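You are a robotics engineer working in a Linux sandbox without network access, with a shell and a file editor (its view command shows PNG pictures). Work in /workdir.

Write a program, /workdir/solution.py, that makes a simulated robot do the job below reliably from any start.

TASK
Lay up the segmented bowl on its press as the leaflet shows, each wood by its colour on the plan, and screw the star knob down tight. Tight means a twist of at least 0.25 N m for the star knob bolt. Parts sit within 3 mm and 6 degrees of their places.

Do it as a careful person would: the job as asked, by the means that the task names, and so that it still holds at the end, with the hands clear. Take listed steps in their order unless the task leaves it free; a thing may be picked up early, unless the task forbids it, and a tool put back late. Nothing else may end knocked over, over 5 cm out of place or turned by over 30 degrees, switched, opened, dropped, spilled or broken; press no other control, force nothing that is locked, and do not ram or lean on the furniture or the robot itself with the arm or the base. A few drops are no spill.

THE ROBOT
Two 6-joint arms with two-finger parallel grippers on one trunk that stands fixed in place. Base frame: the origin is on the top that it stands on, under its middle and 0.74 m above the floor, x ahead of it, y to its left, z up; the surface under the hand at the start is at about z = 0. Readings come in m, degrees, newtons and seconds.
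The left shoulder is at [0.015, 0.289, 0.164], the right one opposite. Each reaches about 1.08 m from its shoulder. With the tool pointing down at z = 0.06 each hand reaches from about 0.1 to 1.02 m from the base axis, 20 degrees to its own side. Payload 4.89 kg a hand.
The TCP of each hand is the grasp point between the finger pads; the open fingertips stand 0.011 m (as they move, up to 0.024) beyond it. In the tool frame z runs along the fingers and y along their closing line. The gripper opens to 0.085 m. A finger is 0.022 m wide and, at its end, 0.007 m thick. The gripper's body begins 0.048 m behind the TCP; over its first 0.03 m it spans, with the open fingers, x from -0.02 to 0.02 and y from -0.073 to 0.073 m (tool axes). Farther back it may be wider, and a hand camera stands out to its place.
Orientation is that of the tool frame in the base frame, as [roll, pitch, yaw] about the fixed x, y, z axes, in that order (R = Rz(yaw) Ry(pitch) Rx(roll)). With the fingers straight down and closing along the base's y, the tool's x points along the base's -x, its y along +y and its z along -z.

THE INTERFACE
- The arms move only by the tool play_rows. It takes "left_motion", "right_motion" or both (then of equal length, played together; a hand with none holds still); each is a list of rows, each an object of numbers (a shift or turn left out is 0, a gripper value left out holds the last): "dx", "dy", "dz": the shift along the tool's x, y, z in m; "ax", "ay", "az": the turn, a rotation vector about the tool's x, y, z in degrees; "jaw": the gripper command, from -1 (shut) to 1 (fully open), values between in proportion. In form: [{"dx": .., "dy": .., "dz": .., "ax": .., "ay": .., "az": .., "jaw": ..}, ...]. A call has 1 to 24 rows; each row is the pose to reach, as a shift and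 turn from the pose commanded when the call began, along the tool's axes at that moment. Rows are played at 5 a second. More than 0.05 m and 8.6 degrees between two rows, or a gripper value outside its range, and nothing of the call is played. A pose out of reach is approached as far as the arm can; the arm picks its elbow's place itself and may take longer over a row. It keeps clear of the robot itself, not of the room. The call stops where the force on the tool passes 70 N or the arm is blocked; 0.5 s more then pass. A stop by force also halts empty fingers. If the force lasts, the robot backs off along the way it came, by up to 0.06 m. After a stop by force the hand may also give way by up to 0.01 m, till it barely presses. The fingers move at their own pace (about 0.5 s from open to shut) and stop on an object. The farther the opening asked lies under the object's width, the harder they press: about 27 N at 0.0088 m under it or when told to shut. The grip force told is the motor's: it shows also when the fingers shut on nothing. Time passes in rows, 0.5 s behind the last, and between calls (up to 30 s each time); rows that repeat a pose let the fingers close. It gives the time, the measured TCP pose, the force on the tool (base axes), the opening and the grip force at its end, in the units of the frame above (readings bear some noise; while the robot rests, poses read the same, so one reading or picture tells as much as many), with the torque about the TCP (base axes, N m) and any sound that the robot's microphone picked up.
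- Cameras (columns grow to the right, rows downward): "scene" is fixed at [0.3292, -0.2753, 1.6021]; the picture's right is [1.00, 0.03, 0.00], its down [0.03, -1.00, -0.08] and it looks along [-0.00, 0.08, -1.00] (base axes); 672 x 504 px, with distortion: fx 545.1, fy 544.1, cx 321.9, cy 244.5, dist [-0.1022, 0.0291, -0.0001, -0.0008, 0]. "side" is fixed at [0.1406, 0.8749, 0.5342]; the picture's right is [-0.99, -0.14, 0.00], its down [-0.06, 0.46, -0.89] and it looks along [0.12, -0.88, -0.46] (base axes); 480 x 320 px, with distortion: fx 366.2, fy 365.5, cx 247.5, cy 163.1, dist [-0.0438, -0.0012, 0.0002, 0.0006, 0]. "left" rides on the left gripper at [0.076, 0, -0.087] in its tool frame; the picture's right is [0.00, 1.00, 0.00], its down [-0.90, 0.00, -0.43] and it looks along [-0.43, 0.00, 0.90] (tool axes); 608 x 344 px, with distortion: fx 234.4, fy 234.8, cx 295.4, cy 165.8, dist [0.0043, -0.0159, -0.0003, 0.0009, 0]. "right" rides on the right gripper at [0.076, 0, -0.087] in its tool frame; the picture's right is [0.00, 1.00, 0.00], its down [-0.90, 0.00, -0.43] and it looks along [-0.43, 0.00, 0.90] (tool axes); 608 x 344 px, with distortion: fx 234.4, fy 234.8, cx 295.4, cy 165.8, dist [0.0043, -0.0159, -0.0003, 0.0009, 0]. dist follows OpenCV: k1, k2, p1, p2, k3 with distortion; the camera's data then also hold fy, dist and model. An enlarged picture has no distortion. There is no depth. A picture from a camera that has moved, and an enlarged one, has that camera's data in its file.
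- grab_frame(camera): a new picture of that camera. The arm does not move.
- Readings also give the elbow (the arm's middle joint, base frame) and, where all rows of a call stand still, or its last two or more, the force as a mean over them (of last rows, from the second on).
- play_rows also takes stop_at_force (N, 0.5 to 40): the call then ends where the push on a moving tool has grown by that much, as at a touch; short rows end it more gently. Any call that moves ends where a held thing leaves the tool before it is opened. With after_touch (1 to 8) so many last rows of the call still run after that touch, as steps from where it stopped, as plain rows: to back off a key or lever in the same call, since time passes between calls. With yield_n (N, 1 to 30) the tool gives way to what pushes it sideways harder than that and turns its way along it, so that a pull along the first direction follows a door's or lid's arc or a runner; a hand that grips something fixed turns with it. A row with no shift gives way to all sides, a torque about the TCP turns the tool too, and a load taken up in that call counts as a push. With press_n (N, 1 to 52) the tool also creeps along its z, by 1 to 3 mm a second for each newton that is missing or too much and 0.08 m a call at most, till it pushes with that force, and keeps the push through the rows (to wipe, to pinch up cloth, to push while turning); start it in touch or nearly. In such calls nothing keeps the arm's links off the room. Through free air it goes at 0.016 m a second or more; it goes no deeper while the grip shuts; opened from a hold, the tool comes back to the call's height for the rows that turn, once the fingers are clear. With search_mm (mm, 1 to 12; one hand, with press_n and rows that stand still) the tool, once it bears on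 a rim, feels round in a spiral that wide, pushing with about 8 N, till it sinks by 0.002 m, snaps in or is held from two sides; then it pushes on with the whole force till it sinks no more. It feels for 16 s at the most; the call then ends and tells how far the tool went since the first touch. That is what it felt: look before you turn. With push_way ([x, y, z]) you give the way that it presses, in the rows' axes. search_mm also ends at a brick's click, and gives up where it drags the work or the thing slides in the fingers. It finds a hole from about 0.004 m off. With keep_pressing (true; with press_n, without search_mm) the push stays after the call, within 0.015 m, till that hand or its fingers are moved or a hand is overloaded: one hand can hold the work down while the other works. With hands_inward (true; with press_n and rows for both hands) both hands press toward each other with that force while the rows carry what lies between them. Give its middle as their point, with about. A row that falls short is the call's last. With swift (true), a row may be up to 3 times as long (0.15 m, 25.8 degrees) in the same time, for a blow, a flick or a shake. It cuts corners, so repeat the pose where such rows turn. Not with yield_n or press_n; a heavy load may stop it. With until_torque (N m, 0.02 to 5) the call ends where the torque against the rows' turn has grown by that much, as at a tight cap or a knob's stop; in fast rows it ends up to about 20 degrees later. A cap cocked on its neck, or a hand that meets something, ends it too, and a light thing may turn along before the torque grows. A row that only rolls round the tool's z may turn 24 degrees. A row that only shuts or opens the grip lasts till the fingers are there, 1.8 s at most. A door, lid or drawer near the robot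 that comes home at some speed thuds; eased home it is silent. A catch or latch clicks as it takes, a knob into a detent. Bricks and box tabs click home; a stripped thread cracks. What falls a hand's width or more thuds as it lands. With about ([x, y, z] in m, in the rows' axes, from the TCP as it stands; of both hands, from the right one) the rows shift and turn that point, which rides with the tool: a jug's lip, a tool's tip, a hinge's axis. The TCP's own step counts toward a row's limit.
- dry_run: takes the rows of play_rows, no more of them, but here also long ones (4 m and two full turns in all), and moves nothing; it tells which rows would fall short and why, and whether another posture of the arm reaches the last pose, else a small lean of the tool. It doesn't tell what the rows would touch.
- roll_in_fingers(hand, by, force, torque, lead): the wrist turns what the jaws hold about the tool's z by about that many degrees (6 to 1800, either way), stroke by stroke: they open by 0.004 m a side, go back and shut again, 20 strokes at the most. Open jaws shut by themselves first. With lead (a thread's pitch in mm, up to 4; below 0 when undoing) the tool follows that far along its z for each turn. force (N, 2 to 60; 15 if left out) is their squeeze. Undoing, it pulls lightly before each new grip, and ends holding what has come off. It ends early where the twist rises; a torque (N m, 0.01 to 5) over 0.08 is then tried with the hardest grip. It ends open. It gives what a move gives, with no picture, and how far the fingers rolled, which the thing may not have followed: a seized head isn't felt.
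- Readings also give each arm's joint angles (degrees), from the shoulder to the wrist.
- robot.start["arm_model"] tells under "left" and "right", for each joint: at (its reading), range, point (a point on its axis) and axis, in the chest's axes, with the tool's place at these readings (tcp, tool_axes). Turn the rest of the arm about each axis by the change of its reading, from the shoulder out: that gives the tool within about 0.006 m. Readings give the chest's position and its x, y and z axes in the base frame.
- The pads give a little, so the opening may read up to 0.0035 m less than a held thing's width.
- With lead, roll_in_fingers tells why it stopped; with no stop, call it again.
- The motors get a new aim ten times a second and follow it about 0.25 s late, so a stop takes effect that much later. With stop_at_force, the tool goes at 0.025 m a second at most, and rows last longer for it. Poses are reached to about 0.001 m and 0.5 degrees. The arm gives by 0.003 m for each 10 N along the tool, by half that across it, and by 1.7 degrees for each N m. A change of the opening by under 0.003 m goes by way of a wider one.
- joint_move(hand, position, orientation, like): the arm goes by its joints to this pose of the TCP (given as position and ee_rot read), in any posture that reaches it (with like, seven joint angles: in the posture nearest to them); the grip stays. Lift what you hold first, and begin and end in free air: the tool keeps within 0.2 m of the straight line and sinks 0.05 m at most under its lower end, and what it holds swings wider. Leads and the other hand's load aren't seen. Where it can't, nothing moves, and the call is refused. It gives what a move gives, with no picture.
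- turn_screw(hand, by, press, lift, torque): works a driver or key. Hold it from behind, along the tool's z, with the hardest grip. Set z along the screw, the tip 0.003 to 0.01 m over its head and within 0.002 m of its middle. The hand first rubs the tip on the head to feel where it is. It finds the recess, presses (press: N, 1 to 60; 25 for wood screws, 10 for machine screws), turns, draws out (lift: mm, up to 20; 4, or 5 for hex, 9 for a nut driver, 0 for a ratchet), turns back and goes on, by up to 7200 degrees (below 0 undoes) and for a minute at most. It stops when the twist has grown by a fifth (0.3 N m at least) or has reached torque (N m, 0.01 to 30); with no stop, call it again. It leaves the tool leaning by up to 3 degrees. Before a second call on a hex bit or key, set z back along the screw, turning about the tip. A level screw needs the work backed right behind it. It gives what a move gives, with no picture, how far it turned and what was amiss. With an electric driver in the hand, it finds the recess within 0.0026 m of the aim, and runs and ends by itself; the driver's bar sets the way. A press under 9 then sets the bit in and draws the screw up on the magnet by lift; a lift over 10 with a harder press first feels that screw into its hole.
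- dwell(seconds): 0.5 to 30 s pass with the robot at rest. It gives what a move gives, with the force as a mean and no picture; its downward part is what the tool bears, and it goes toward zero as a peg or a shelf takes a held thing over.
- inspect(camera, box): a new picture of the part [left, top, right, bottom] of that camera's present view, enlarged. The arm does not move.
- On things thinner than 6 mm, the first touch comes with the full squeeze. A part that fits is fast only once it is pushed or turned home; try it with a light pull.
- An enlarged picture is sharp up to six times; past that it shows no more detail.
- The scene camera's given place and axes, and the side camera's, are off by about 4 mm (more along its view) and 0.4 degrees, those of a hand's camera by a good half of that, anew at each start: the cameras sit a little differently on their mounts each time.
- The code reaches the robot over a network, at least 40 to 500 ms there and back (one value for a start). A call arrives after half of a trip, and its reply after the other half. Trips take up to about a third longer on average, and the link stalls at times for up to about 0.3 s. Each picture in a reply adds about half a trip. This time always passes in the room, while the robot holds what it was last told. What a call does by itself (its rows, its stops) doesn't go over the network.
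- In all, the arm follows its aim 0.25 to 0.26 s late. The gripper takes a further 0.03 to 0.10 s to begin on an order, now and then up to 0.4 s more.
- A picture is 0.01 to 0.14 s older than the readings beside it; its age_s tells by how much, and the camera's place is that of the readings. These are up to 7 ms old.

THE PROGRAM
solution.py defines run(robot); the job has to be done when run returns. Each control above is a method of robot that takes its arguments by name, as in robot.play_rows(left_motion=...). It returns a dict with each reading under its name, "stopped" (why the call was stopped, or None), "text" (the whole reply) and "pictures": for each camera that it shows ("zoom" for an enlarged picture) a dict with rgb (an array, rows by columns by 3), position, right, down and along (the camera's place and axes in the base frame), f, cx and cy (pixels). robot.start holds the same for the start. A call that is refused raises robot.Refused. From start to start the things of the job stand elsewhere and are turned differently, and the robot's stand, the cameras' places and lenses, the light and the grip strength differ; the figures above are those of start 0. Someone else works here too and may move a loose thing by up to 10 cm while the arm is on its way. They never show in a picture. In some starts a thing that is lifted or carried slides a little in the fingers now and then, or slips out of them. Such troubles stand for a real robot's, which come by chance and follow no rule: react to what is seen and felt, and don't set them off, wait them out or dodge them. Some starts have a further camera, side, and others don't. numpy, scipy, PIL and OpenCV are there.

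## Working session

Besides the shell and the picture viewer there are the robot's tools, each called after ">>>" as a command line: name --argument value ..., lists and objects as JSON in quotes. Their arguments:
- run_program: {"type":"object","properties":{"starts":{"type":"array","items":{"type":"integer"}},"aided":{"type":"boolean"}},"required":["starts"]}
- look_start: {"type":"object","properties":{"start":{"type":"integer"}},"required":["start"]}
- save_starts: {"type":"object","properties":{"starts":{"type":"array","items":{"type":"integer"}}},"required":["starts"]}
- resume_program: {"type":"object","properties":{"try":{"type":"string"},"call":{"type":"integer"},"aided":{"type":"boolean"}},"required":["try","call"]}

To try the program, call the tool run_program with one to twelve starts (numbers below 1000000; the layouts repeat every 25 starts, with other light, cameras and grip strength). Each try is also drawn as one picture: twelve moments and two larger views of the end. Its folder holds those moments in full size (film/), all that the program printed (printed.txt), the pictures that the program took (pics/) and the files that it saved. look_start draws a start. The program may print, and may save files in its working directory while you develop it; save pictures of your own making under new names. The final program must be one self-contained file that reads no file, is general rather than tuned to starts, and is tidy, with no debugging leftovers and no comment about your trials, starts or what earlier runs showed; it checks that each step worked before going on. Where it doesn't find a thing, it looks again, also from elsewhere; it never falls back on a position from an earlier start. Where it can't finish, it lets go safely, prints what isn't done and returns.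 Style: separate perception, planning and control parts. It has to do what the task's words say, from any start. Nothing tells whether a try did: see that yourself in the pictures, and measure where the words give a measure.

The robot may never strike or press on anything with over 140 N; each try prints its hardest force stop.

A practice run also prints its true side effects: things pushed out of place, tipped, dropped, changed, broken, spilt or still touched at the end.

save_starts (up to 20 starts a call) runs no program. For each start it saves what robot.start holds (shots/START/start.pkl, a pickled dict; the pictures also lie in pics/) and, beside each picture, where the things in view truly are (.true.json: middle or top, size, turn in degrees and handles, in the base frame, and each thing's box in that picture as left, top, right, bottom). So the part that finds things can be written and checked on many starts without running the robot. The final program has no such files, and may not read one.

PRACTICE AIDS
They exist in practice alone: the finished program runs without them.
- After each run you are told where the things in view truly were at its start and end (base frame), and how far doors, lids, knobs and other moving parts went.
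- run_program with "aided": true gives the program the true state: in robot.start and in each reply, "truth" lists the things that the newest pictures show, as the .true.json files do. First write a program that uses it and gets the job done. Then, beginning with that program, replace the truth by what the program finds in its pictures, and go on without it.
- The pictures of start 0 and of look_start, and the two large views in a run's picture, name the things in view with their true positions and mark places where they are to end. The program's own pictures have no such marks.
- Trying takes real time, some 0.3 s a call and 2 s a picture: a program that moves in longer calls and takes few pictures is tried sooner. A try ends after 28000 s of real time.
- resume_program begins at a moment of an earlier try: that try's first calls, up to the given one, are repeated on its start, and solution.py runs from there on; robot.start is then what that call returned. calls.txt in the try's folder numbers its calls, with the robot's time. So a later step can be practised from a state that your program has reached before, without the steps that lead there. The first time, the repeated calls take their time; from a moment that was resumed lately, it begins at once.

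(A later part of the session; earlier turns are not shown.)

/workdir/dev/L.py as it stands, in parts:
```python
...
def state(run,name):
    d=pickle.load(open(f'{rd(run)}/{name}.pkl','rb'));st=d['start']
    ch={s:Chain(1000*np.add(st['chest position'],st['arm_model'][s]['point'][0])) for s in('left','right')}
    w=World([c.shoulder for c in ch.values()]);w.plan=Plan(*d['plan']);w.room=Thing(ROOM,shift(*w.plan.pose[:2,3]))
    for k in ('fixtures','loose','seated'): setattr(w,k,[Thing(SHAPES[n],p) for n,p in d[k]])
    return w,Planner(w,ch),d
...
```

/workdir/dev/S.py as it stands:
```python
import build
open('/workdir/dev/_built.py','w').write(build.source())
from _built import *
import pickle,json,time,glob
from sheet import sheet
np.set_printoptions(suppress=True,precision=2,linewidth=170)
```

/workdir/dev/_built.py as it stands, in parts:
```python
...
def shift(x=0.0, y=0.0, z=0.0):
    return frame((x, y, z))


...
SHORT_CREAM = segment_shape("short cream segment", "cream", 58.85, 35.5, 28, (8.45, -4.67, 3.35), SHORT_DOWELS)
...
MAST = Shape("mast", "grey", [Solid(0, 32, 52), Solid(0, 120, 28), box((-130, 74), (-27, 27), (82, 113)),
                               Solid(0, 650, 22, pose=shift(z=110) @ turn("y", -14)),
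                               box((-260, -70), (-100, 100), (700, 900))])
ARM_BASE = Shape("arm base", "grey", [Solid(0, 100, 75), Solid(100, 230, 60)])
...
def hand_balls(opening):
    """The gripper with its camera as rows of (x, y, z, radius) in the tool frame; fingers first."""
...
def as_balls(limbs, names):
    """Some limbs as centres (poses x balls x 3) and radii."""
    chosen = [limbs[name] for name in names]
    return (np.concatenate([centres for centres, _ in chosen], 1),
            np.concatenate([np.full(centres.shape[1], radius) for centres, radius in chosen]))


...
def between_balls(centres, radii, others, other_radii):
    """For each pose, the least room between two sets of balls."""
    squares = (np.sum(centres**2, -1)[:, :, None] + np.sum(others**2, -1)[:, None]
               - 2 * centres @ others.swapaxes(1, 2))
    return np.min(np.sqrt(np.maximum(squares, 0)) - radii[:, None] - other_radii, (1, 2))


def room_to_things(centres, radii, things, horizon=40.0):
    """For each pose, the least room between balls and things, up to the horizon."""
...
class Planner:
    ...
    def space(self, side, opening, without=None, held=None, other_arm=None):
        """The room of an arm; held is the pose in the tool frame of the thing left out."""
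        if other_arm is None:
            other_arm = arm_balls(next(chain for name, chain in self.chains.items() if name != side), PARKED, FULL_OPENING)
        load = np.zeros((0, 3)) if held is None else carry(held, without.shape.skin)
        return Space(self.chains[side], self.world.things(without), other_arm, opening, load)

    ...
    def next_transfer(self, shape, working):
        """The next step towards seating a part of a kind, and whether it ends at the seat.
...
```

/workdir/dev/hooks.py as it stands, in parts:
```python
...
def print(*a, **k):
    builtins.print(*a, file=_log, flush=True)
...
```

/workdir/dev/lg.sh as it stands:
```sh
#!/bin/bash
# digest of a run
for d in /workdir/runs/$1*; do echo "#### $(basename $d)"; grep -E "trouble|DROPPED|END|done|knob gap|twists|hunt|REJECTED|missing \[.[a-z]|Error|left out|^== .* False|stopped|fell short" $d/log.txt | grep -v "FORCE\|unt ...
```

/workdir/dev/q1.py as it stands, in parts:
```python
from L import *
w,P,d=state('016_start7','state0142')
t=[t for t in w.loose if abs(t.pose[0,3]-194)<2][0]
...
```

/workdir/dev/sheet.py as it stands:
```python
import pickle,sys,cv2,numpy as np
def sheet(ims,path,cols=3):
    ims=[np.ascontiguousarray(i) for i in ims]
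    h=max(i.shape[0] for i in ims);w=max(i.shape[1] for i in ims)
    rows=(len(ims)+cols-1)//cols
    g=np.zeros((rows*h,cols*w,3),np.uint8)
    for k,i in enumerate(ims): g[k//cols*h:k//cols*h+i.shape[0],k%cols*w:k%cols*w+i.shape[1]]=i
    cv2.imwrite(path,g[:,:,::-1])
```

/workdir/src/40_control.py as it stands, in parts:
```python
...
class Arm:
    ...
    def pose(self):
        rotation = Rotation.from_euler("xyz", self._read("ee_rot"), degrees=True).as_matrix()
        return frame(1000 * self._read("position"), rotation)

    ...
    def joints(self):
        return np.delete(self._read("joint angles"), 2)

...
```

```bash
cd /workdir/dev; ./lg.sh 023 170
```

```text
#### 023_start51
== short cream segment right False [202.47 392.37   0.  ] 6.0 5.3 15 28
   [140 t=275.0] play_rows [19] {} -> stopped in row 1 (right hand): the held thing left the tool; the commanded pose is now the measured one
trouble: the right arm stopped on its way: stopped in row 1 (right hand): the held thing left the tool; the commanded pose is now the measured one
   fit21 call159 short cream segment sup 0.28 SEARCHED(0.24) REJECTED moved [-8.25 -0.99  1.   -0.26  0.18  1.77] at [271.5  449.95   1.  ]
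trouble: the short cream segment is not where it was
   hunt short cream segment [267.9  457.44  14.  ] 3 (array([272.87, 455.07,  14.15]), 89.63875524649941)
== short cream segment left False [257.51 452.98  14.05] 6.0 8.8 30 58.85
   [390 t=676.4] play_rows [21] {} -> stopped in row 2 (right hand): the held thing left the tool; the commanded pose is now the measured one
trouble: the right arm stopped on its way: stopped in row 2 (right hand): the held thing left the tool; the commanded pose is now the measured one
   hunt long red segment [381.52 342.84  14.  ] 3 (array([383.54, 343.32,  15.38]), 0.3233622597695423)
   [487 t=849.7] play_rows [21] {} -> heard: thud | stopped in row 17 (left hand): the held thing left the tool; the commanded pose is now the measured one
trouble: the left arm stopped on its way: stopped in row 17 (left hand): the held thing left the tool; the commanded pose is now the measured one
trouble: the star knob bolt does not go onto its seat
knob gap 5.9144481351508205
twists [0.34 0.47 0.48 0.45 0.48 0.49 0.54 0.67]
turned 1897.9 knob gap -1.7855518648491966
done: the bowl is laid up and the star knob is tight
END real 1501 cpu 143
#### 023_start53
   fit37 call229 short brown segment sup 0.00 SEARCHED(0.00) REJECTED moved [0. 0. 0. 0. 0. 0.] at [328.44 143.91   0.69]
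trouble: the short brown segment is not where it was
a view is left out: the right arm finds no free way
a view is left out: the right arm finds no free way
a view is left out: the right arm finds no free way
knob gap 5.940510126968604
twists [0.45 0.46 0.34 0.54 0.55 0.54 0.57]
turned 1893.6 knob gap -1.9594898730314014
done: the bowl is laid up and the star knob is tight
END real 1153 cpu 134
#### 023_start56
   [343 t=532.4] play_rows [11] {} -> stopped in row 2 (right hand): the held thing left the tool; the commanded pose is now the measured one
trouble: the right arm stopped on its way: stopped in row 2 (right hand): the held thing left the tool; the commanded pose is now the measured one
   fit68 call381 long cream segment sup 0.24 SEARCHED(0.24) REJECTED moved [-0.91 -0.51 -0.38 -0.14  0.07 -0.38] at [485.67 134.96  -0.38]
trouble: the long cream segment is not where it was
   hunt long cream segment [488.81 134.09  14.  ] 3 (array([489.28, 135.99,  14.93]), 89.76798028050639)
== long cream segment right False [499.66 132.35  14.88] 6.0 10.7 45 67.8
   [467 t=775.0] play_rows [3] {} -> stopped in row 3 (right hand): the held thing left the tool; the commanded pose is now the measured one
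trouble: the long cream segment was not lifted
   hunt long cream segment [477.93 135.08  14.  ] 3 (array([478.85, 138.07,  15.05]), 89.99750905689487)
== long cream segment right False [468.38 141.43  15.04] 6.0 6.6 0 69.3
trouble: the fingers did not close on the long cream segment
   hunt long cream segment [477.93 135.08  14.  ] 3 (array([479.1 , 138.24,  15.3 ]), 89.95802109914283)
== long cream segment right False [489.56 134.83  15.29] 6.0 10.7 45 67.8
   [543 t=996.4] play_rows [4] {} -> stopped in row 4 (right hand): the held thing left the tool; the commanded pose is now the measured one
trouble: the long cream segment was not lifted
   hunt long cream segment [472.99 136.07  14.  ] 3 (array([474.1 , 138.64,  15.09]), 89.94415454895181)
== long cream segment right False [484.39 134.77  15.08] 6.0 10.7 45 67.8
   [578 t=1084.8] play_rows [21] {} -> stopped in row 7 (right hand): the held thing left the tool; the commanded pose is now the measured one
trouble: the right arm stopped on its way: stopped in row 7 (right hand): the held thing left the tool; the commanded pose is now the measured one
   fit91 call596 long cream segment sup 0.25 SEARCHED(0.25) REJECTED moved [ 0.19 -0.77 -0.05 -0.21 -0.04 -0.47] at [448.95  89.63  -0.05]
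trouble: the long cream segment is not where it was
   hunt long cream segment [446.3   88.62  14.  ] 3 (array([444.87,  91.26,  15.15]), 89.96754994644589)
== long cream segment left False [455.76  92.85  15.15] 6.0 10.8 45 67.8
   [631 t=1213.2] play_rows [3] {} -> stopped in row 3 (left hand): the held thing left the tool; the commanded pose is now the measured one
trouble: the long cream segment was not lifted
   fit95 call649 long cream segment sup 0.26 SEARCHED(0.26) REJECTED moved [-2.17 -0.35  0.24 -0.11 -0.06 -1.38] at [437.96  84.27   0.24]
trouble: the long cream segment is not where it was
   hunt long cream segment [434.44  85.65  14.  ] 3 (array([433.78,  88.94,  15.08]), 89.9966383248015)
== long cream segment left False [422.85  87.62  15.07] 6.0 10.6 45 67.8
   [685 t=1344.5] play_rows [3] {} -> stopped in row 3 (left hand): the held thing left the tool; the commanded pose is now the measured one
trouble: the long cream segment was not lifted
knob gap 5.635677136836904
twists [0.5  0.27 0.53 0.32 0.52 0.55 0.64]
turned 1886.8 knob gap -2.364322863163096
done: the bowl is laid up and the star knob is tight
END real 1613 cpu 196
#### 023_start58
   fit52 call272 long red segment sup 0.00 SEARCHED(0.00) REJECTED moved [0. 0. 0. 0. 0. 0.] at [485.7   42.13  -0.15]
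trouble: the long red segment is not where it was
   [394 t=735.5] play_rows [21] {} -> stopped in row 1 (left hand): the held thing left the tool; the commanded pose is now the measured one
trouble: the left arm stopped on its way: stopped in row 1 (left hand): the held thing left the tool; the commanded pose is now the measured one
a view is left out: the left arm finds no free way
trouble: the left arm finds no free way
   hunt star knob bolt [ 601.2  -351.54   14.  ] 3 (array([ 570.37, -300.58,   15.89]), 80.02622132889798)
a view is left out: the left arm finds no free way
knob gap 5.871791022862794
twists [0.39 0.49 0.38 0.48 0.57 0.54 0.6 ]
turned 1885.6999999999998 knob gap -2.128208977137234
done: the bowl is laid up and the star knob is tight
END real 1417 cpu 171
#### 023_start60
== short cream segment right False [160.87 323.78   0.  ] 6.0 4.7 15 28
knob gap 5.7047364819070765
twists [0.45 0.36 0.44 0.52 0.48 0.57 0.57]
turned 1901.1999999999998 knob gap -1.8952635180929178
done: the bowl is laid up and the star knob is tight
END real 1074 cpu 70
#### 023_start61
== short cream segment left False [266.63 528.07   0.  ] 6.0 4.8 15 28
   fit17 call130 short cream segment sup 0.00 SEARCHED(0.00) REJECTED moved [0. 0. 0. 0. 0. 0.] at [266.38 529.7    0.53]
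trouble: the short cream segment is not where it was
== short cream segment right False [194.83 476.44   0.  ] 6.0 4.7 15 28
trouble: the right hand did not get to its place: it fell short
   hunt short cream segment [196.03 475.2   14.  ] 2 (array([194.72, 478.63,  15.88]), 0.3275996626506097)
== short cream segment right False [194.66 478.69   0.38] 6.0 4.9 30 28
   [271 t=532.5] play_rows [21] {} -> heard: thud | stopped in row 10 (right hand): the held thing left the tool; the commanded pose is now the measured one
trouble: the right arm stopped on its way: stopped in row 10 (right hand): the held thing left the tool; the commanded pose is now the measured one
== short brown segment right False [188.91 401.42   0.  ] 6.0 6.0 15 58.85
a view is left out: the right arm finds no free way
   fit112 call613 star knob bolt sup 0.53 SEARCHED(0.53) REJECTED moved [ 1.99 -0.22 -1.16  0.   -0.16  0.09] at [380.63  51.63 237.21]
trouble: the star knob bolt is not seen in the hand
   [646 t=1120.5] play_rows [21] {} -> stopped in row 1 (right hand): the held thing left the tool; the commanded pose is now the measured one
trouble: the right arm stopped on its way: stopped in row 1 (right hand): the held thing left the tool; the commanded pose is now the measured one
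knob gap 6.246610294924778
twists [0.21 0.44 0.49 0.34 0.31 0.46 0.53 0.52 0.43 0.56 0.57]
turned 1906.5000000000002 knob gap -1.553389705075233
done: the bowl is laid up and the star knob is tight
END real 1430 cpu 154
#### 023_start63
   fit22 call157 short brown segment sup 0.00 SEARCHED(0.00) REJECTED moved [0. 0. 0. 0. 0. 0.] at [277.63 214.77   0.32]
trouble: the short brown segment is not where it was
knob gap 5.6827834124619585
twists [0.34 0.3  0.45 0.54 0.63 0.52 0.65]
turned 1900.5000000000002 knob gap -2.117216587538053
done: the bowl is laid up and the star knob is tight
END real 988 cpu 74
#### 023_start64
   [79 t=167.8] play_rows [10] {} -> stopped in row 1 (left hand): the held thing left the tool; the commanded pose is now the measured one
trouble: the left arm stopped on its way: stopped in row 1 (left hand): the held thing left the tool; the commanded pose is now the measured one
   hunt short cream segment [138.54  -2.57  14.  ] 3 (array([138.03,  -1.94,  15.7 ]), 0.31584205142984917)
== short cream segment right False [137.94  -1.92   0.2 ] 6.0 5.1 30 28
   [496 t=789.7] play_rows [3] {} -> stopped in row 3 (left hand): the held thing left the tool; the commanded pose is now the measured one
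trouble: the pressure plate was not lifted
   hunt pressure plate [ 243.29 -508.52   14.  ] 3 (array([ 243.72, -525.02,   18.59]), 0.19321376414156077)
knob gap 5.58619453520879
twists [0.41 0.37 0.18 0.56 0.47 0.46 0.53 0.64]
turned 1896.8999999999999 knob gap -2.3138054647912156
done: the bowl is laid up and the star knob is tight
END real 1155 cpu 107
#### 023_start66
   fit48 call278 long red segment sup 0.00 SEARCHED(0.00) REJECTED moved [0. 0. 0. 0. 0. 0.] at [417.9  129.12   0.07]
trouble: the long red segment is not where it was
knob gap 6.142394915042672
twists [0.12 0.33 0.43 0.19 0.46 0.46 0.27 0.3  0.59 0.68 0.6  0.49]
turned 1904.5000000000002 knob gap -2.1576050849573107
done: the bowl is laid up and the star knob is tight
END real 1151 cpu 75
#### 023_start67
a view is left out: the left arm finds no free way
trouble: the left arm finds no free way
   hunt star knob bolt [ 596.38 -345.34   14.  ] 3 (array([ 566.77, -295.9 ,   15.65]), 80.11417791965492)
a view is left out: the left arm finds no free way
trouble: the left arm finds no free way
   hunt star knob bolt [ 600.33 -348.31   14.  ] 3 (array([ 570.56, -298.33,   15.28]), 80.13599754100156)
knob gap 5.728630998525432
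twists [0.34 0.49 0.42 0.53 0.55 0.43 0.53 0.69]
turned 1888.7 knob gap -2.171369001474602
done: the bowl is laid up and the star knob is tight
END real 1483 cpu 199
#### 023_start68
== short cream segment right False [ 50.34 287.44   0.  ] 4.5 5.7 30 28
trouble: the right hand did not get to its place: it fell short
   hunt short cream segment [ 48.19 285.56  14.  ] 3 (array([ 49.55, 286.94,  15.79]), 0.10883788431952902)
== short cream segment right False [ 49.52 286.94   0.29] 4.5 5.7 30 28
trouble: the right hand did not get to its place: it fell short
   hunt short cream segment [ 48.19 285.56  14.  ] 3 (array([ 49.62, 287.07,  15.84]), 0.4317745323069539)
== short cream segment right False [ 49.55 287.16   0.34] 6.0 6.2 15 58.85
   [365 t=626.1] play_rows [8] {} -> stopped in row 8 (right hand): the held thing left the tool; the commanded pose is now the measured one
trouble: the right arm stopped on its way: stopped in row 8 (right hand): the held thing left the tool; the commanded pose is now the measured one
== long red segment right False [473.65 104.02   0.  ] 6.0 5.4 0 69.3
   fit63 call411 long red segment sup 0.43 SEARCHED(0.40) REJECTED moved [-0.66  1.61  1.13 -0.08 -0.13  1.42] at [472.28 102.94   1.13]
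trouble: the long red segment is not where it was
   hunt long red segment [471.2 104.7  14. ] 3 (array([469.38, 100.27,  11.83]), 157.58234656013067)
== long red segment left False [475.   102.11  26.15] 6.0 6.8 37 30
== long red segment left False [519.63 107.47  30.54] 6.0 6.2 49 30
knob gap 5.61512281309723
twists [0.35 0.44 0.5  0.41 0.6  0.46 0.58]
turned 1897.6 knob gap -2.084877186902787
done: the bowl is laid up and the star knob is tight
END real 1389 cpu 162
#### 023_start69
   survey 14 missing ['pressure plate'] low []
   survey 44 missing ['pressure plate'] low []
   hunt pressure plate [ 294.35 -425.25   14.  ] 3 (array([ 271.2 , -471.37,   18.63]), 0.14382900565858783)
   fit8 call77 short cream segment sup 0.00 SEARCHED(0.00) REJECTED moved [0. 0. 0. 0. 0. 0.] at [144.78  45.71   0.84]
trouble: the short cream segment is not where it was
   survey 90 missing ['pressure plate'] low []
   hunt pressure plate [ 294.35 -425.36   14.  ] 3 (array([ 271.27, -471.33,   18.4 ]), 0.11554621946715637)
== short cream segment right False [ 88.8  -18.49   0.  ] 6.0 4.5 15 28
knob gap 5.492548536275024
twists [0.45 0.38 0.36 0.31 0.47 0.47 0.49 0.61 0.68]
turned 1899.6999999999998 knob gap -2.3074514637249877
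done: the bowl is laid up and the star knob is tight
END real 1153 cpu 97
```

View /workdir/runs/023_start68/film.png

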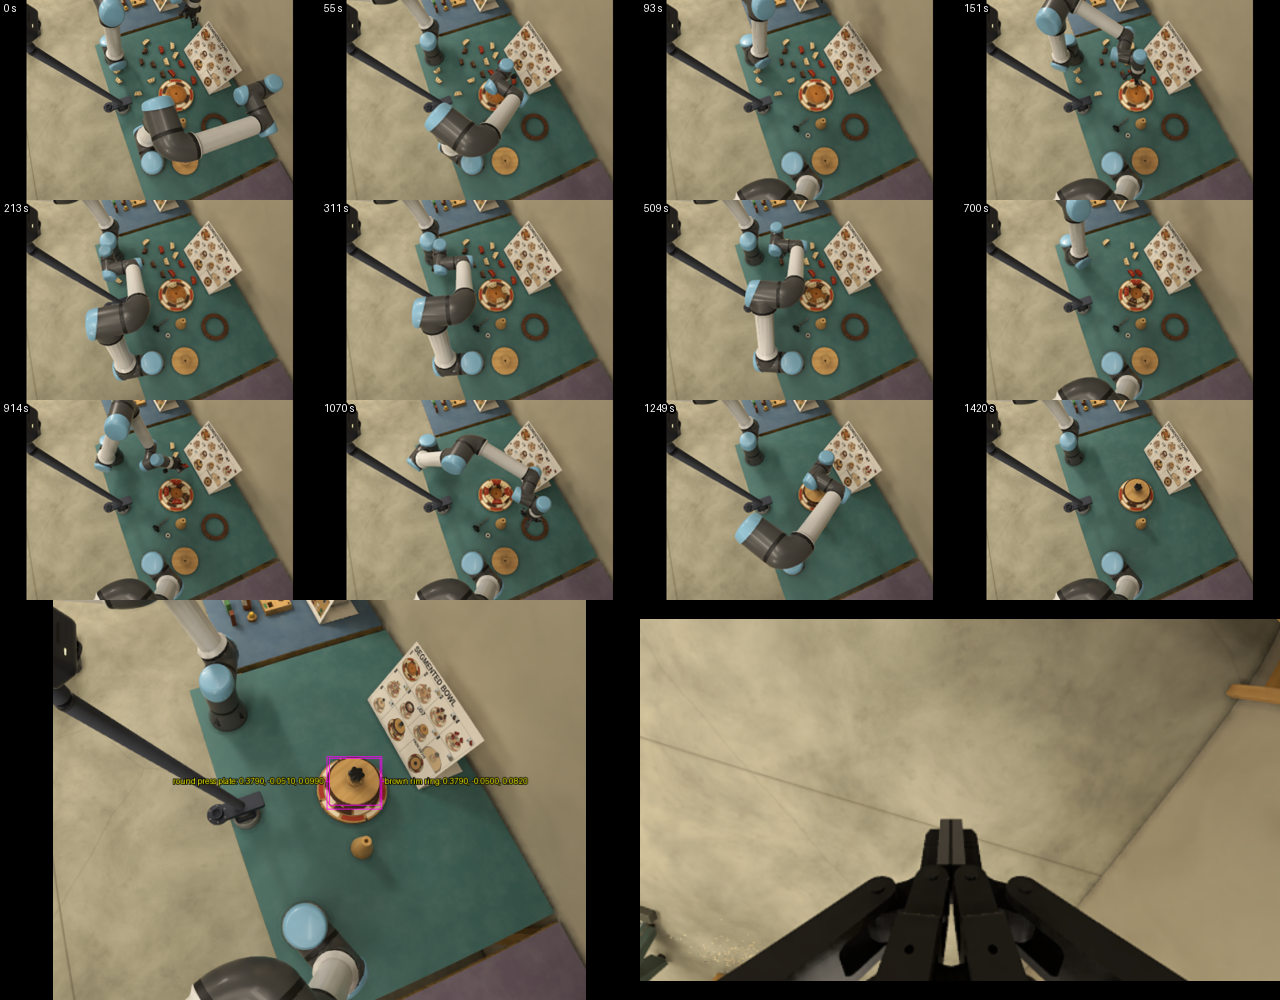

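```bash
cd /workdir/runs/023_start68; ls | grep -v "^fit\|^state\|^survey"; ls film; cat printed.txt | tail -5; for f in *.json *.txt; do echo $f; wc -c $f; done
```

```text
calls.txt
film
film.png
log.txt
pics
printed.txt
solution.py
00_0s.png
01_55s.png
02_93s.png
03_151s.png
04_213s.png
05_311s.png
06_509s.png
07_700s.png
08_914s.png
09_1070s.png
10_1249s.png
11_1420s.png
*.json
calls.txt
17631 calls.txt
log.txt
22849 log.txt
printed.txt
0 printed.txtwc: '*.json': No such file or directory
```

```bash
cd /workdir/runs; grep -l -i "crack" 0*/log.txt; grep -c SEATED 023*/log.txt; echo; sed -n '/== star knob bolt/,$p' 023_start51/log.txt | cut -c1-330 | head -60
```

```text
023_start51/log.txt:19
023_start53/log.txt:19
023_start56/log.txt:19
023_start58/log.txt:19
023_start60/log.txt:19
023_start61/log.txt:19
023_start63/log.txt:19
023_start64/log.txt:19
023_start66/log.txt:19
023_start67/log.txt:19
023_start68/log.txt:19
023_start69/log.txt:19

== star knob bolt left True [ 198.15 -174.11   21.8 ] 6.0 5.3 35 52.6
   fit111 call603 star knob bolt sup 0.76 SEARCHED(0.76) moved [-0.2  -0.92  1.42  0.16  0.3  -0.03] at [ 196.56 -173.66   22.24]
   fit112 call607 star knob bolt sup 0.81 SEARCHED(0.81) moved [ 0.1  -0.11  0.31 -0.08  0.24  0.01] at [ 196.22 -173.65   22.19]
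   fit113 call615 star knob bolt sup 0.74 SEARCHED(0.74) moved [ 1.34 -0.04 -0.55 -0.1   0.34 -0.  ] at [381.96 -51.14 251.37]
   fit114 call624 star knob bolt sup 0.79 SEARCHED(0.52) moved [   2.91   -0.08   -0.57   11.61   -0.64 -179.07] at [384.17 -50.82 238.47]
lowered [  4.41   9.08 102.85   0.08   0.96 -46.96]
   fit115 call640 star knob bolt sup 0.83 SEARCHED(0.83) moved [-1.83 -0.05 -0.3  -0.39 -0.71 -0.03] at [383.21 -40.2  237.25]
lowered [  7.19  12.42 102.52  -3.68   1.54 -41.92]
   fit116 call656 star knob bolt sup 0.83 SEARCHED(0.83) moved [ 0.26 -0.05  0.07 -0.01 -0.02  0.02] at [386.82 -37.17 237.28]
lowered [  9.34  14.79 104.31  -6.18   2.36 -38.02]
trouble: the star knob bolt does not go onto its seat
-- free_hand after call 664 t=1149.0 real=1160 cpu=130
   fit117 call669 star knob bolt sup 0.84 SEARCHED(0.84) moved [-1.83 -0.19 -0.71 -0.38 -0.17  0.02] at [236.74 152.96 149.01]
   [670 t=1165.6] play_rows [2] {'stop_at_force': 4} -> stopped in row 2 (left hand): FORCE
   survey 685 missing [] low []
-- transfer_next after call 685 t=1181.6 real=1199 cpu=136
== star knob bolt left True [302.13 203.68  21.8 ] 6.0 5.0 66 52.6
   fit118 call689 star knob bolt sup 0.72 SEARCHED(0.47) moved [-1.2  -1.13  2.35  0.76  0.27 -0.13] at [304.25 204.8   23.37]
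   fit119 call691 star knob bolt sup 0.72 SEARCHED(0.72) moved [-0.63 -0.06  0.41 -0.01  0.17  0.  ] at [304.47 205.02  24.05]
   fit120 call698 star knob bolt sup 0.76 SEARCHED(0.76) moved [ 2.06  0.64 -1.42  0.4  -2.32  0.08] at [383.01 -51.44 248.84]
   fit121 call707 star knob bolt sup 0.81 SEARCHED(0.62) moved [-0.4  -0.26 -1.   -0.33  1.3  -3.  ] at [380.22 -50.54 237.48]
   [712 t=1253.2] play_rows [3] {'stop_at_force': 10} -> stopped in row 3 (left hand): FORCE
lowered [-0.31  0.84  6.18 -0.19 -0.02 -0.29]
-- tighten after call 714 t=1255.6 real=1296 cpu=143
   [723 t=1290.2] play_rows [1] {'stop_at_force': 4} -> stopped in row 1 (right hand): FORCE
knob gap 5.9144481351508205
   [787 t=1425.3] play_rows [15] {'until_torque': 0.2} -> stopped in row 12 (right hand): the torque grew by the amount asked; the commanded pose is now the measured one
twists [0.34 0.47 0.48 0.45 0.48 0.49 0.54 0.67]
   [799 t=1439.0] play_rows [1] {'stop_at_force': 4} -> stopped in row 1 (right hand): FORCE
turned 1897.9 knob gap -1.7855518648491966
-- free_hand after call 800 t=1439.8 real=1494 cpu=143
done: the bowl is laid up and the star knob is tight
END real 1501 cpu 143
```

```bash
cd /workdir/runs; sed -n '/== star knob bolt/,$p' 023_start67/log.txt | cut -c1-230 | grep -v "until_torque" | head -40; echo; sed -n '/== star knob bolt/,$p' 023_start61/log.txt | cut -c1-230 | grep -v "until_torque"| head -40
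```

```text
== star knob bolt right True [ 153.16 -129.51   21.8 ] 6.0 5.0 50 52.6
   fit96 call504 star knob bolt sup 0.67 SEARCHED(0.67) moved [ 0.11  1.37  1.47 -1.78 -0.42  0.3 ] at [ 153.47 -127.53   21.93]
   fit97 call508 star knob bolt sup 0.86  moved [-1.49 -0.43  1.23  0.58 -0.32 -0.08] at [ 154.48 -127.25   23.61]
   fit98 call516 star knob bolt sup 0.78 SEARCHED(0.78) moved [-6.26  0.01  1.75  0.02 -0.07 -0.  ] at [ 382.   -142.73  253.25]
a view is left out: the left arm finds no free way
trouble: the left arm finds no free way
-- free_hand after call 521 t=874.6 real=902 cpu=109
   fit99 call525 star knob bolt sup 0.77 SEARCHED(0.77) moved [-1.53  0.02  1.06  0.09 -2.24  0.  ] at [ 588.29 -332.58   67.98]
   [526 t=908.1] play_rows [2] {'stop_at_force': 4} -> stopped in row 2 (right hand): FORCE
   survey 545 missing [] low []
   fit100 call556 star knob bolt sup 0.88 ANYWHERE moved [-10.21  16.29   8.35  41.45  72.26 -49.3 ] at [ 586.16 -329.06   22.35]
   hunt star knob bolt [ 596.38 -345.34   14.  ] 3 (array([ 566.77, -295.9 ,   15.65]), 80.11417791965492)
-- transfer_next after call 556 t=985.4 real=988 cpu=125
== star knob bolt right True [ 586.16 -329.06   22.35] 6.0 5.3 35 52.6
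   fit101 call559 star knob bolt sup 0.76 SEARCHED(0.76) moved [ 0.52 -0.21 -0.04  0.34  0.14 -0.06] at [ 586.01 -329.21   21.83]
   fit102 call562 star knob bolt sup 0.79 SEARCHED(0.79) moved [ 0.5  -0.07 -0.2  -0.09  0.19  0.01] at [ 585.89 -329.14   21.3 ]
   fit103 call569 star knob bolt sup 0.83 SEARCHED(0.83) moved [-1.66 -0.13 -0.09 -0.13  0.78 -0.03] at [ 381.27 -148.2   250.55]
a view is left out: the left arm finds no free way
trouble: the left arm finds no free way
-- free_hand after call 574 t=1060.3 real=1094 cpu=176
   fit104 call578 star knob bolt sup 0.88  moved [ 1.18 -0.03 -0.19  0.02 -0.9  -0.01] at [ 588.71 -336.31   67.76]
   [579 t=1095.7] play_rows [2] {'stop_at_force': 4} -> stopped in row 2 (right hand): FORCE
   survey 598 missing [] low []
   fit105 call609 star knob bolt sup 0.88 ANYWHERE moved [-10.67  16.65   7.97  41.81  72.14 -49.71] at [ 589.66 -331.67   21.97]
   hunt star knob bolt [ 600.33 -348.31   14.  ] 3 (array([ 570.56, -298.33,   15.28]), 80.13599754100156)
-- transfer_next after call 609 t=1174.1 real=1187 cpu=190
== star knob bolt right True [ 589.66 -331.67   21.97] 6.0 5.3 50 52.6
   fit106 call612 star knob bolt sup 0.76 SEARCHED(0.76) moved [ 0.6   0.42 -0.98  0.01 -0.16 -0.  ] at [ 589.6  -330.71   21.21]
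   fit107 call615 star knob bolt sup 0.75 SEARCHED(0.75) moved [ 0.51 -0.36  0.23  0.07  0.06 -0.01] at [ 589.44 -331.16   20.74]
   fit108 call622 star knob bolt sup 0.79 SEARCHED(0.79) moved [-2.76 -0.05  1.32  0.13  1.82 -0.03] at [ 380.11 -145.19  254.62]
   fit109 call633 star knob bolt sup 0.78 SEARCHED(0.78) moved [ 1.4   0.19  0.06 -0.08 -2.01  0.03] at [ 379.4  -152.18  239.43]
   [638 t=1258.4] play_rows [3] {'stop_at_force': 10} -> stopped in row 3 (right hand): FORCE
lowered [-0.25 -0.57  6.56 -0.39 -0.09 -0.16]
-- tighten after call 640 t=1261.1 real=1307 cpu=198
   [644 t=1271.2] play_rows [1] {'stop_at_force': 4} -> stopped in row 1 (right hand): FORCE
knob gap 5.728630998525432
twists [0.34 0.49 0.42 0.53 0.55 0.43 0.53 0.69]
   [725 t=1432.0] play_rows [1] {'stop_at_force': 4} -> stopped in row 1 (right hand): FORCE
turned 1888.7 knob gap -2.171369001474602
-- free_hand after call 726 t=1433.0 real=1477 cpu=199

== star knob bolt left True [177.48 -27.59  21.8 ] 6.0 5.2 50 52.6
   fit109 call594 star knob bolt sup 0.71 SEARCHED(0.43) moved [-1.08 -0.94  2.61 -0.17 -0.48  0.03] at [176.29 -29.88  23.3 ]
   fit110 call597 star knob bolt sup 0.79 SEARCHED(0.79) moved [-0.45  0.25  0.79 -0.29 -0.26  0.04] at [176.47 -30.6   23.88]
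   fit111 call604 star knob bolt sup 0.81 SEARCHED(0.75) moved [-11.31  -0.07   7.68  -0.54  -6.66   1.26] at [381.06  39.45 260.1 ]
a view is left out: the right arm finds no free way
   fit112 call613 star knob bolt sup 0.53 SEARCHED(0.53) REJECTED moved [ 1.99 -0.22 -1.16  0.   -0.16  0.09] at [380.63  51.63 237.21]
trouble: the star knob bolt is not seen in the hand
-- free_hand after call 613 t=1056.2 real=1051 cpu=134
   fit113 call616 star knob bolt sup 0.79 SEARCHED(0.79) moved [ 1.65 -0.04 -1.52  0.05  0.88  0.02] at [ 510.39 -149.51  146.45]
   [617 t=1066.3] play_rows [2] {'stop_at_force': 4} -> stopped in row 2 (left hand): FORCE
   survey 633 missing [] low []
-- transfer_next after call 633 t=1088.6 real=1081 cpu=140
== star knob bolt right True [ 709.5  -137.78   21.8 ] 6.0 7.0 5 52.6
   fit114 call638 star knob bolt sup 0.85  moved [-0.6   0.46 -0.29 -1.25 -0.29  0.21] at [ 708.93 -137.61   22.34]
   fit115 call642 star knob bolt sup 0.83 SEARCHED(0.83) moved [-0.18 -0.27 -0.46  0.05  0.09 -0.01] at [ 708.68 -138.11   22.44]
   [646 t=1120.5] play_rows [21] {} -> stopped in row 1 (right hand): the held thing left the tool; the commanded pose is now the measured one
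trouble: the right arm stopped on its way: stopped in row 1 (right hand): the held thing left the tool; the commanded pose is now the measured one
-- free_hand after call 646 t=1120.5 real=1102 cpu=143
   survey 659 missing [] low []
-- transfer_next after call 659 t=1137.6 real=1128 cpu=147
== star knob bolt right True [656.65 -77.09  21.8 ] 6.0 7.0 20 52.6
   fit116 call663 star knob bolt sup 0.92  moved [ 1.46 -0.95  0.03  0.61 -0.01 -0.1 ] at [657.6  -77.39  20.37]
   fit117 call667 star knob bolt sup 0.90  moved [ 0.47  0.17  0.31 -0.01  0.1   0.  ] at [657.67 -76.97  19.95]
   fit118 call673 star knob bolt sup 0.70 SEARCHED(0.70) moved [ 1.39  0.16  0.2  -0.13 -0.04  0.09] at [378.58  50.88 250.68]
   fit119 call682 star knob bolt sup 0.84 SEARCHED(0.84) moved [-3.2  -0.05 -0.22 -0.   -0.1  -0.03] at [382.99  48.54 237.76]
   [687 t=1211.9] play_rows [3] {'stop_at_force': 10} -> stopped in row 3 (right hand): FORCE
lowered [ 0.9   0.33  7.51 -0.19 -0.24  0.07]
-- tighten after call 689 t=1215.2 real=1219 cpu=154
   [694 t=1226.5] play_rows [1] {'stop_at_force': 4} -> stopped in row 1 (right hand): FORCE
knob gap 6.246610294924778
twists [0.21 0.44 0.49 0.34 0.31 0.46 0.53 0.52 0.43 0.56 0.57]
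   [777 t=1377.3] play_rows [1] {'stop_at_force': 4} -> stopped in row 1 (right hand): FORCE
turned 1906.5000000000002 knob gap -1.553389705075233
-- free_hand after call 778 t=1378.0 real=1419 cpu=154
done: the bowl is laid up and the star knob is tight
END real 1430 cpu 154
```

```bash
cd /workdir/dev; cat show.py; python - <<'EOF'
import cv2,numpy as np
ims=[cv2.imread(f'/workdir/runs/{r}/fit{n:03d}.jpg') for r,n in (('023_start51',114),('023_start51',115),('023_start61',112))]
h=max(i.shape[0] for i in ims)
cv2.imwrite('a.png',np.hstack([np.vstack([i,np.zeros((h-i.shape[0],608,3),np.uint8)]) for i in ims]))
print([i.shape for i in ims])
EOF
```

```text
# python show.py WIDTH RUN fitno|path ... [RUN ...]
import cv2,sys,glob
from sheet import sheet
W=int(sys.argv[1]);ims=[]
for a in sys.argv[2:]:
    if '_start' in a: d=glob.glob(f'/workdir/runs/{a}')[0]+'/';continue
    f=d+(f'fit{int(a):03d}.jpg' if a.isdigit() else a)
    i=cv2.imread(sorted(glob.glob(f))[0])[...,::-1];k=W/max(i.shape[1],i.shape[0]*1.2)
    ims.append(cv2.resize(i,None,fx=k,fy=k,interpolation=cv2.INTER_AREA))
sheet(ims,'/workdir/dev/a.png',max(1,min(len(ims),1700//W)))
[(692, 608, 3), (692, 608, 3), (692, 608, 3)]
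```

View /workdir/dev/a.png

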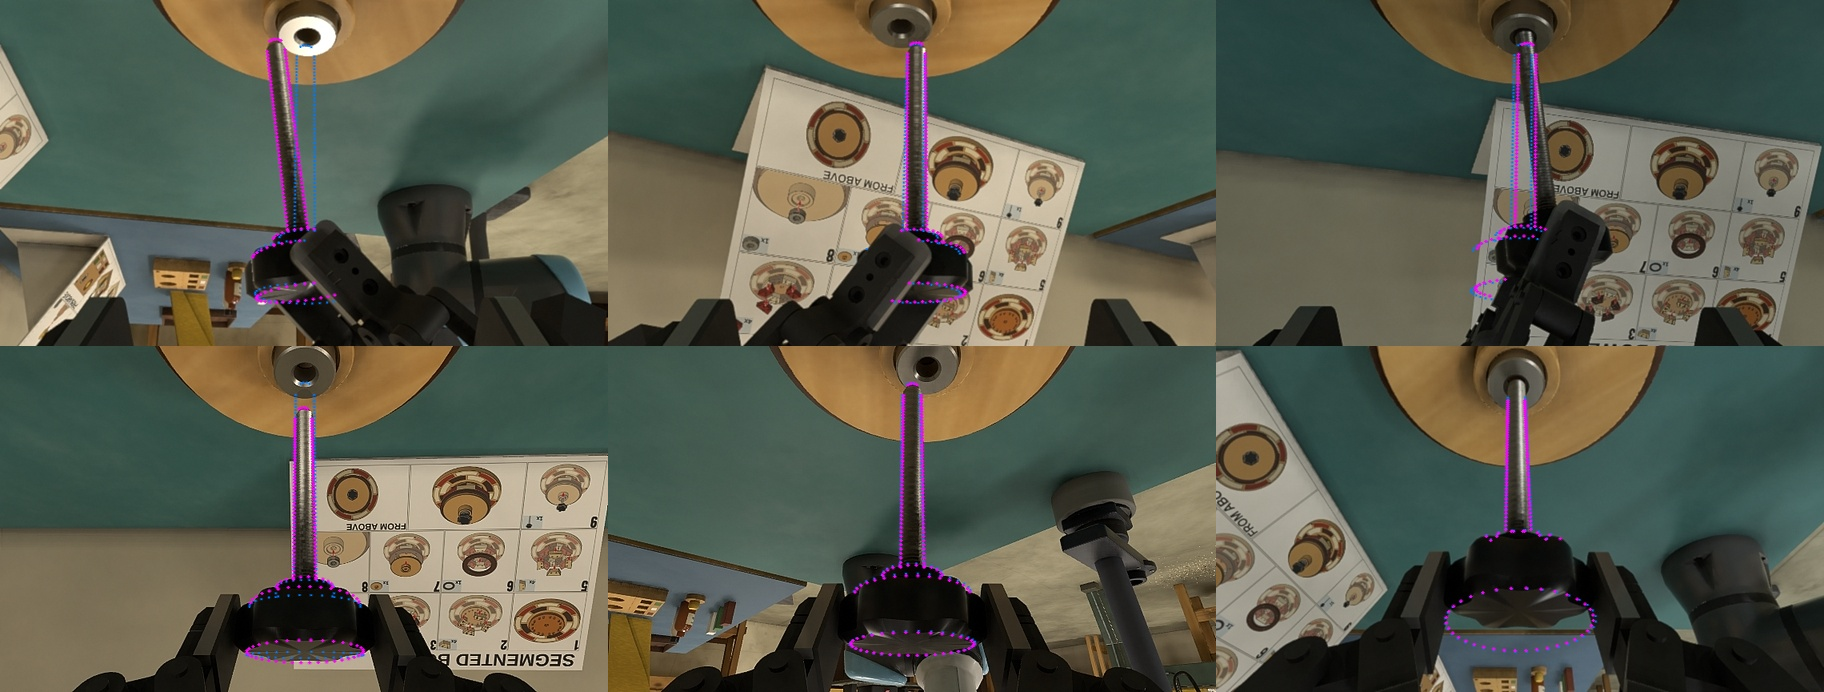

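```bash
cd /workdir/runs; grep -B6 "fell short" 023_start68/log.txt | cut -c1-200 | head -20; grep -B5 "fell short" 023_start61/log.txt | cut -c1-200; sed -n '95,125p' 023_start68/calls.txt | cut -c1-200 | head -5; grep -h "play_rows" 023*/log.txt | grep -v "FORCE\|until_torque\|left the tool" | cut -c1-300 | head
```

```text
   fit16 call128 short cream segment sup 0.99  moved [ 0.09 -0.32 -0.03  0.13  0.11  0.09] at [438.21 -50.43  32.79]
SEATED [ 0.37  0.22  0.15  0.01 -0.32 -0.15]
-- transfer_next after call 128 t=236.3 real=236 cpu=28
== short cream segment right False [ 50.34 287.44   0.  ] 4.5 5.7 30 28
   fit17 call132 short cream segment sup 1.00  moved [-0.98 -0.07  0.87  0.04 -0.01 -1.15] at [ 49.45 287.     0.87]
   fit18 call135 short cream segment sup 1.00  moved [-0.34  0.02  0.36 -0.12 -0.07 -0.  ] at [ 49.13 286.9    1.24]
trouble: the right hand did not get to its place: it fell short
--
   fit19 call161 short cream segment sup 0.98 ANYWHERE moved [  1.33   1.38 -13.71   0.02   0.11  20.99] at [ 49.52 286.94   0.29]
   hunt short cream segment [ 48.19 285.56  14.  ] 3 (array([ 49.55, 286.94,  15.79]), 0.10883788431952902)
-- transfer_next after call 161 t=320.3 real=303 cpu=48
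== short cream segment right False [ 49.52 286.94   0.29] 4.5 5.7 30 28
   fit20 call164 short cream segment sup 1.00  moved [-0.38  0.3   0.45 -0.09 -0.1  -0.08] at [ 49.07 287.08   0.75]
   fit21 call167 short cream segment sup 1.00  moved [-0.05  0.14  0.08 -0.03  0.04 -0.01] at [ 48.97 287.19   0.83]
trouble: the right hand did not get to its place: it fell short
   survey 142 missing [] low []
-- transfer_next after call 142 t=275.8 real=286 cpu=39
== short cream segment right False [194.83 476.44   0.  ] 6.0 4.7 15 28
   fit18 call147 short cream segment sup 1.00  moved [-1.67  1.42  0.63  0.09  0.07  0.57] at [194.7  478.63   0.63]
   fit19 call151 short cream segment sup 0.99  moved [ 0.09 -0.14  0.31  0.01 -0.04 -0.  ] at [194.66 478.46   0.94]
trouble: the right hand did not get to its place: it fell short
95 177.6 s play_rows
96 178.6 s play_rows
97 178.6 s inspect
98 183.7 s play_rows
99 188.6 s play_rows
   [105 t=194.3] play_rows [5] {'press_n': 15, 'push_way': [0.0069812602979615525, -0.005235836234674669, 0.99996192328687]} -> 
   [223 t=465.6] play_rows [5] {'press_n': 15, 'push_way': [-8.470329472543003e-22, 0.0034906514152236376, 0.9999939076577904]} -> 
   [292 t=549.0] play_rows [5] {'press_n': 15, 'push_way': [-0.0017453283658983088, -0.00174532570761188, 0.9999969538288953]} -> 
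   [117 t=209.8] play_rows [5] {'press_n': 15, 'push_way': [0.008726535498373936, 0.005235764461961011, 0.9999482158335474]} -> 
   [219 t=360.4] play_rows [5] {'press_n': 15, 'push_way': [-0.00523596383141958, -0.0017453044413689243, 0.9999847691815925]} -> 
   [65 t=154.1] play_rows [5] {'press_n': 15, 'push_way': [-0.0017453283658983082, 0.010471768166810464, 0.9999436463623115]} -> 
   [88 t=182.4] play_rows [5] {'press_n': 15, 'push_way': [0.00523596383141958, 0.0034906035662377187, 0.9999801999887294]} -> 
   [254 t=485.5] play_rows [5] {'press_n': 15, 'push_way': [-0.005235963831419581, -0.01221683336762234, 0.9999116629308932]} -> 
   [123 t=233.6] play_rows [5] {'press_n': 15, 'push_way': [-0.0017453283658983088, -0.008726522207103697, 0.9999604000354534]} -> 
   [114 t=244.7] play_rows [5] {'press_n': 15, 'push_way': [0.0052359638314195805, 0.005235892058123138, 0.9999725846827563]} -> 
```

```bash
cd /workdir/dev; cat L.py q20.py; python - <<'EOF'
import cv2
i=cv2.imread('/workdir/runs/023_start69/survey0044.jpg');cv2.imwrite('a.png',cv2.resize(i,None,fx=0.7,fy=0.7,interpolation=cv2.INTER_AREA))
EOF
```

```text
from S import *
SHAPES = {s.name: s for s in (*COUNTS, HOLDER, LEAFLET, PRESS, UNSEEN, MAST, ROOM, ARM_BASE)}
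def rd(run): return glob.glob(f'/workdir/runs/{run}*')[0]
def state(run,name):
    d=pickle.load(open(f'{rd(run)}/{name}.pkl','rb'));st=d['start']
    ch={s:Chain(1000*np.add(st['chest position'],st['arm_model'][s]['point'][0])) for s in('left','right')}
    w=World([c.shoulder for c in ch.values()]);w.plan=Plan(*d['plan']);w.room=Thing(ROOM,shift(*w.plan.pose[:2,3]))
    for k in ('fixtures','loose','seated'): setattr(w,k,[Thing(SHAPES[n],p) for n,p in d[k]])
    return w,Planner(w,ch),d
def pic(t): return Picture(cv2.imdecode(t[0],1),*t[1:])
def fitdata(run,n):
    d=pickle.load(open(f'{rd(run)}/fit{n:03d}.pkl','rb'))
    d['views']=[(pic(p),b) for p,b in d['views']];d['others']=[Thing(SHAPES[n],p) for n,p in d['others']];d['thing']=Thing(SHAPES[d['shape']],d['pose'])
    return d
def survey(run,n):
    p,b=pickle.load(open(f'{rd(run)}/survey{n:04d}.pkl','rb'));return pic(p),b
from L import *
import os,sys
from multiprocessing import Pool
def before(run,call):
    S=[f for f in sorted(glob.glob(rd(run)+'/state0*.pkl'))+sorted(glob.glob(rd(run)+'/state[12]*.pkl')) if int(f[-8:-4])>=call]
    return os.path.basename(S[0])[:-4]
def one(a):
    run,n=a;f=fitdata(run,n);sh=f['thing'].shape
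    call=int([l for l in open(rd(run)+'/log.txt') if f' fit{n} call' in l][0].split('call')[1].split()[0])
    w,P,d=state(run,before(run,call))
    if w.lacking(sh)==0:
        t=min([t for t in w.loose+w.seated if t.shape is sh],key=lambda t:length(t.centre-f['place']));(w.loose if t in w.loose else w.seated).remove(t)
    t0=time.time();t=anywhere(sh,w.resting_place(f['place']),f['views'],w);s=f'{run} {n} {sh.name} {time.time()-t0:.0f}s '
    if t is None: return s+'None'
    s+=f'{t.centre} lean {lean(t.pose):.0f} sup {refine(t,f["views"],(1,)*6,(0.8,0.5),w.near(t))[1]:.2f} col {colour_score(t,f["views"],w):.2f}'
    w.note_found(t);t0=time.time()
    if t in w.seated: return s+' seated'
    try: tr,fin=P.next_transfer(sh,None);s+=f' -> {tr.thing is t} {fin} w{tr.grip.width} c{tr.cost:.1f} lean {lean(tr.target):.0f} z{tr.target[2,3]:.0f} {time.time()-t0:.0f}s'
    except Trouble as e: s+=' '+str(e)
    return s
if __name__=='__main__':
    L=[]
    for a in sys.argv[1:]:
        if '_start' in a: run=a
        else: L.append((run,int(a)))
    for s in Pool(2).imap(one,L): print(s,flush=True)
```

View /workdir/dev/a.png

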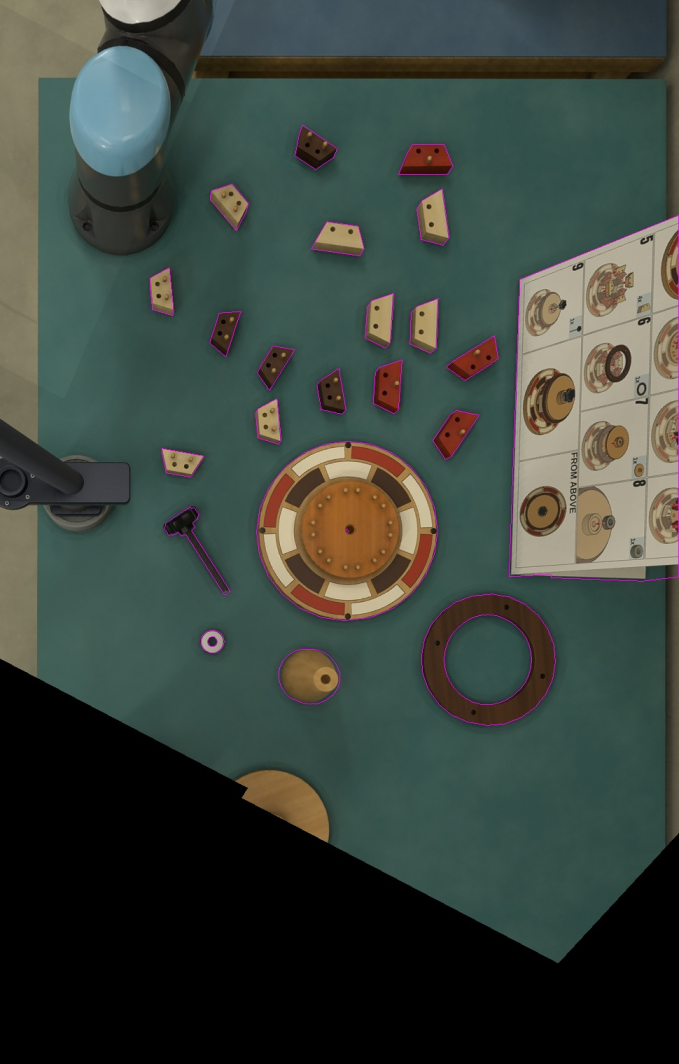

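```bash
cd /workdir/dev; cat > q22.py <<'EOF'
from L import *
import sys
def parts(P,side,joints,opening,thing):
    sp=P.space(side,opening,thing);joints=np.atleast_2d(joints)
    tools, limbs = sp.chain.tools(joints), sp.chain.limbs(joints)
    balls=hand_balls(opening);hand = balls[:, :3] @ tools[:, :3, :3].swapaxes(1, 2) + tools[:, None, :3, 3]
    bases=[t for t in sp.things if t.shape is ARM_BASE];mast=[t for t in sp.things if t.shape is MAST]
    out={}
    for name,(c,r) in {'hand':(hand,balls[:,3]),**{k:as_balls(limbs,(k,)) for k in limbs}}.items():
        out[name]=(round(between_balls(c,r,sp.other_arm[None,:,:3],sp.other_arm[:,3])[0]),round(room_to_things(c,r,bases,200.)[0]),round(room_to_things(c,r,mast,200.)[0]))
    return out
for run,st in (('023_start68','state0128'),('023_start68','state0161'),('023_start61','state0142')):
    w,P,d=state(run,st);tr,f=P.next_transfer(SHORT_CREAM,d['working'])
    for back in (32,0):
        j=P.chains[tr.side].joints(tr.thing.pose@tr.grip.tool@shift(z=-back))[0]
        print(run,tr.side,back,j.round(),parts(P,tr.side,j,tr.opening,tr.thing))
EOF
OMP_NUM_THREADS=1 python q22.py; cat t6.py res.py; sed -n '130,140p' ../runs/023_start68/calls.txt
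```

```text
023_start68 right 32 [  91.   37.   93.  142.  118. -114.] {'hand': (48, 37, 172), 'shoulder': (708, -126, 200), 'upper arm': (508, 24, 87), 'elbow': (500, 200, 81), 'forearm': (184, 178, 34), 'wrist 1': (185, 179, 68), 'wrist 2': (153, 141, 66), 'wrist 3': (101, 104, 168)}
023_start68 right 0 [  90.   40.   93.  145.  118. -115.] {'hand': (40, 25, 168), 'shoulder': (708, -126, 200), 'upper arm': (489, 24, 67), 'elbow': (482, 200, 61), 'forearm': (173, 174, 39), 'wrist 1': (176, 176, 73), 'wrist 2': (130, 123, 70), 'wrist 3': (85, 91, 173)}
023_start68 right 32 [  91.   37.   93.  141.  118. -112.] {'hand': (49, 37, 172), 'shoulder': (708, -126, 200), 'upper arm': (508, 24, 87), 'elbow': (499, 200, 81), 'forearm': (183, 177, 33), 'wrist 1': (184, 178, 70), 'wrist 2': (152, 140, 67), 'wrist 3': (100, 103, 171)}
023_start68 right 0 [  90.   40.   93.  144.  118. -114.] {'hand': (41, 25, 168), 'shoulder': (708, -126, 200), 'upper arm': (489, 24, 67), 'elbow': (482, 200, 61), 'forearm': (172, 172, 39), 'wrist 1': (174, 174, 74), 'wrist 2': (129, 122, 71), 'wrist 3': (85, 90, 175)}
023_start61 right 32 [ 68.  60.  42. 109.  76. -65.] {'hand': (20, 30, 200), 'shoulder': (664, -126, 200), 'upper arm': (369, 28, 47), 'elbow': (358, 200, 32), 'forearm': (216, 200, 190), 'wrist 1': (107, 87, 200), 'wrist 2': (107, 87, 200), 'wrist 3': (62, 72, 200)}
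023_start61 right 0 [ 69.  63.  42. 111.  76. -64.] {'hand': (15, 25, 200), 'shoulder': (666, -126, 200), 'upper arm': (356, 28, 40), 'elbow': (345, 200, 27), 'forearm': (198, 191, 184), 'wrist 1': (84, 69, 200), 'wrist 2': (84, 69, 200), 'wrist 3': (47, 67, 200)}
def run(robot):
    try:
        job = load_state(robot, BLOB)
        job.survey()
        job.tighten = lambda: setattr(job, 'tight', True)
        job.carry_out()
    except Exception: print(traceback.format_exc())
    print('END real', round(_time.time() - _t0), 'cpu', round(_time.process_time()))
# python res.py RUN STATE main.py : builds a solution that resumes from a saved state
import sys,glob,base64,pickle,build
d=glob.glob(f'/workdir/runs/{sys.argv[1]}*')[0]
b=open(f'{d}/{sys.argv[2]}.pkl','rb').read()
open('/workdir/solution.py','w').write(build.source(['/workdir/dev/hooks.py',sys.argv[3]])+f'\nBLOB={base64.b64encode(b)!r}\n')
compile(open('/workdir/solution.py').read(),'s','exec')
print(d.split('/')[-1],'call',pickle.loads(b)['n'])
130 250.6 s play_rows
131 251.7 s play_rows
132 251.8 s inspect
133 253.9 s play_rows
134 254.6 s play_rows
135 254.7 s inspect
136 256.2 s play_rows
137 258.5 s play_rows
138 263.5 s play_rows
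139 268.2 s play_rows
140 273.1 s play_rows
```

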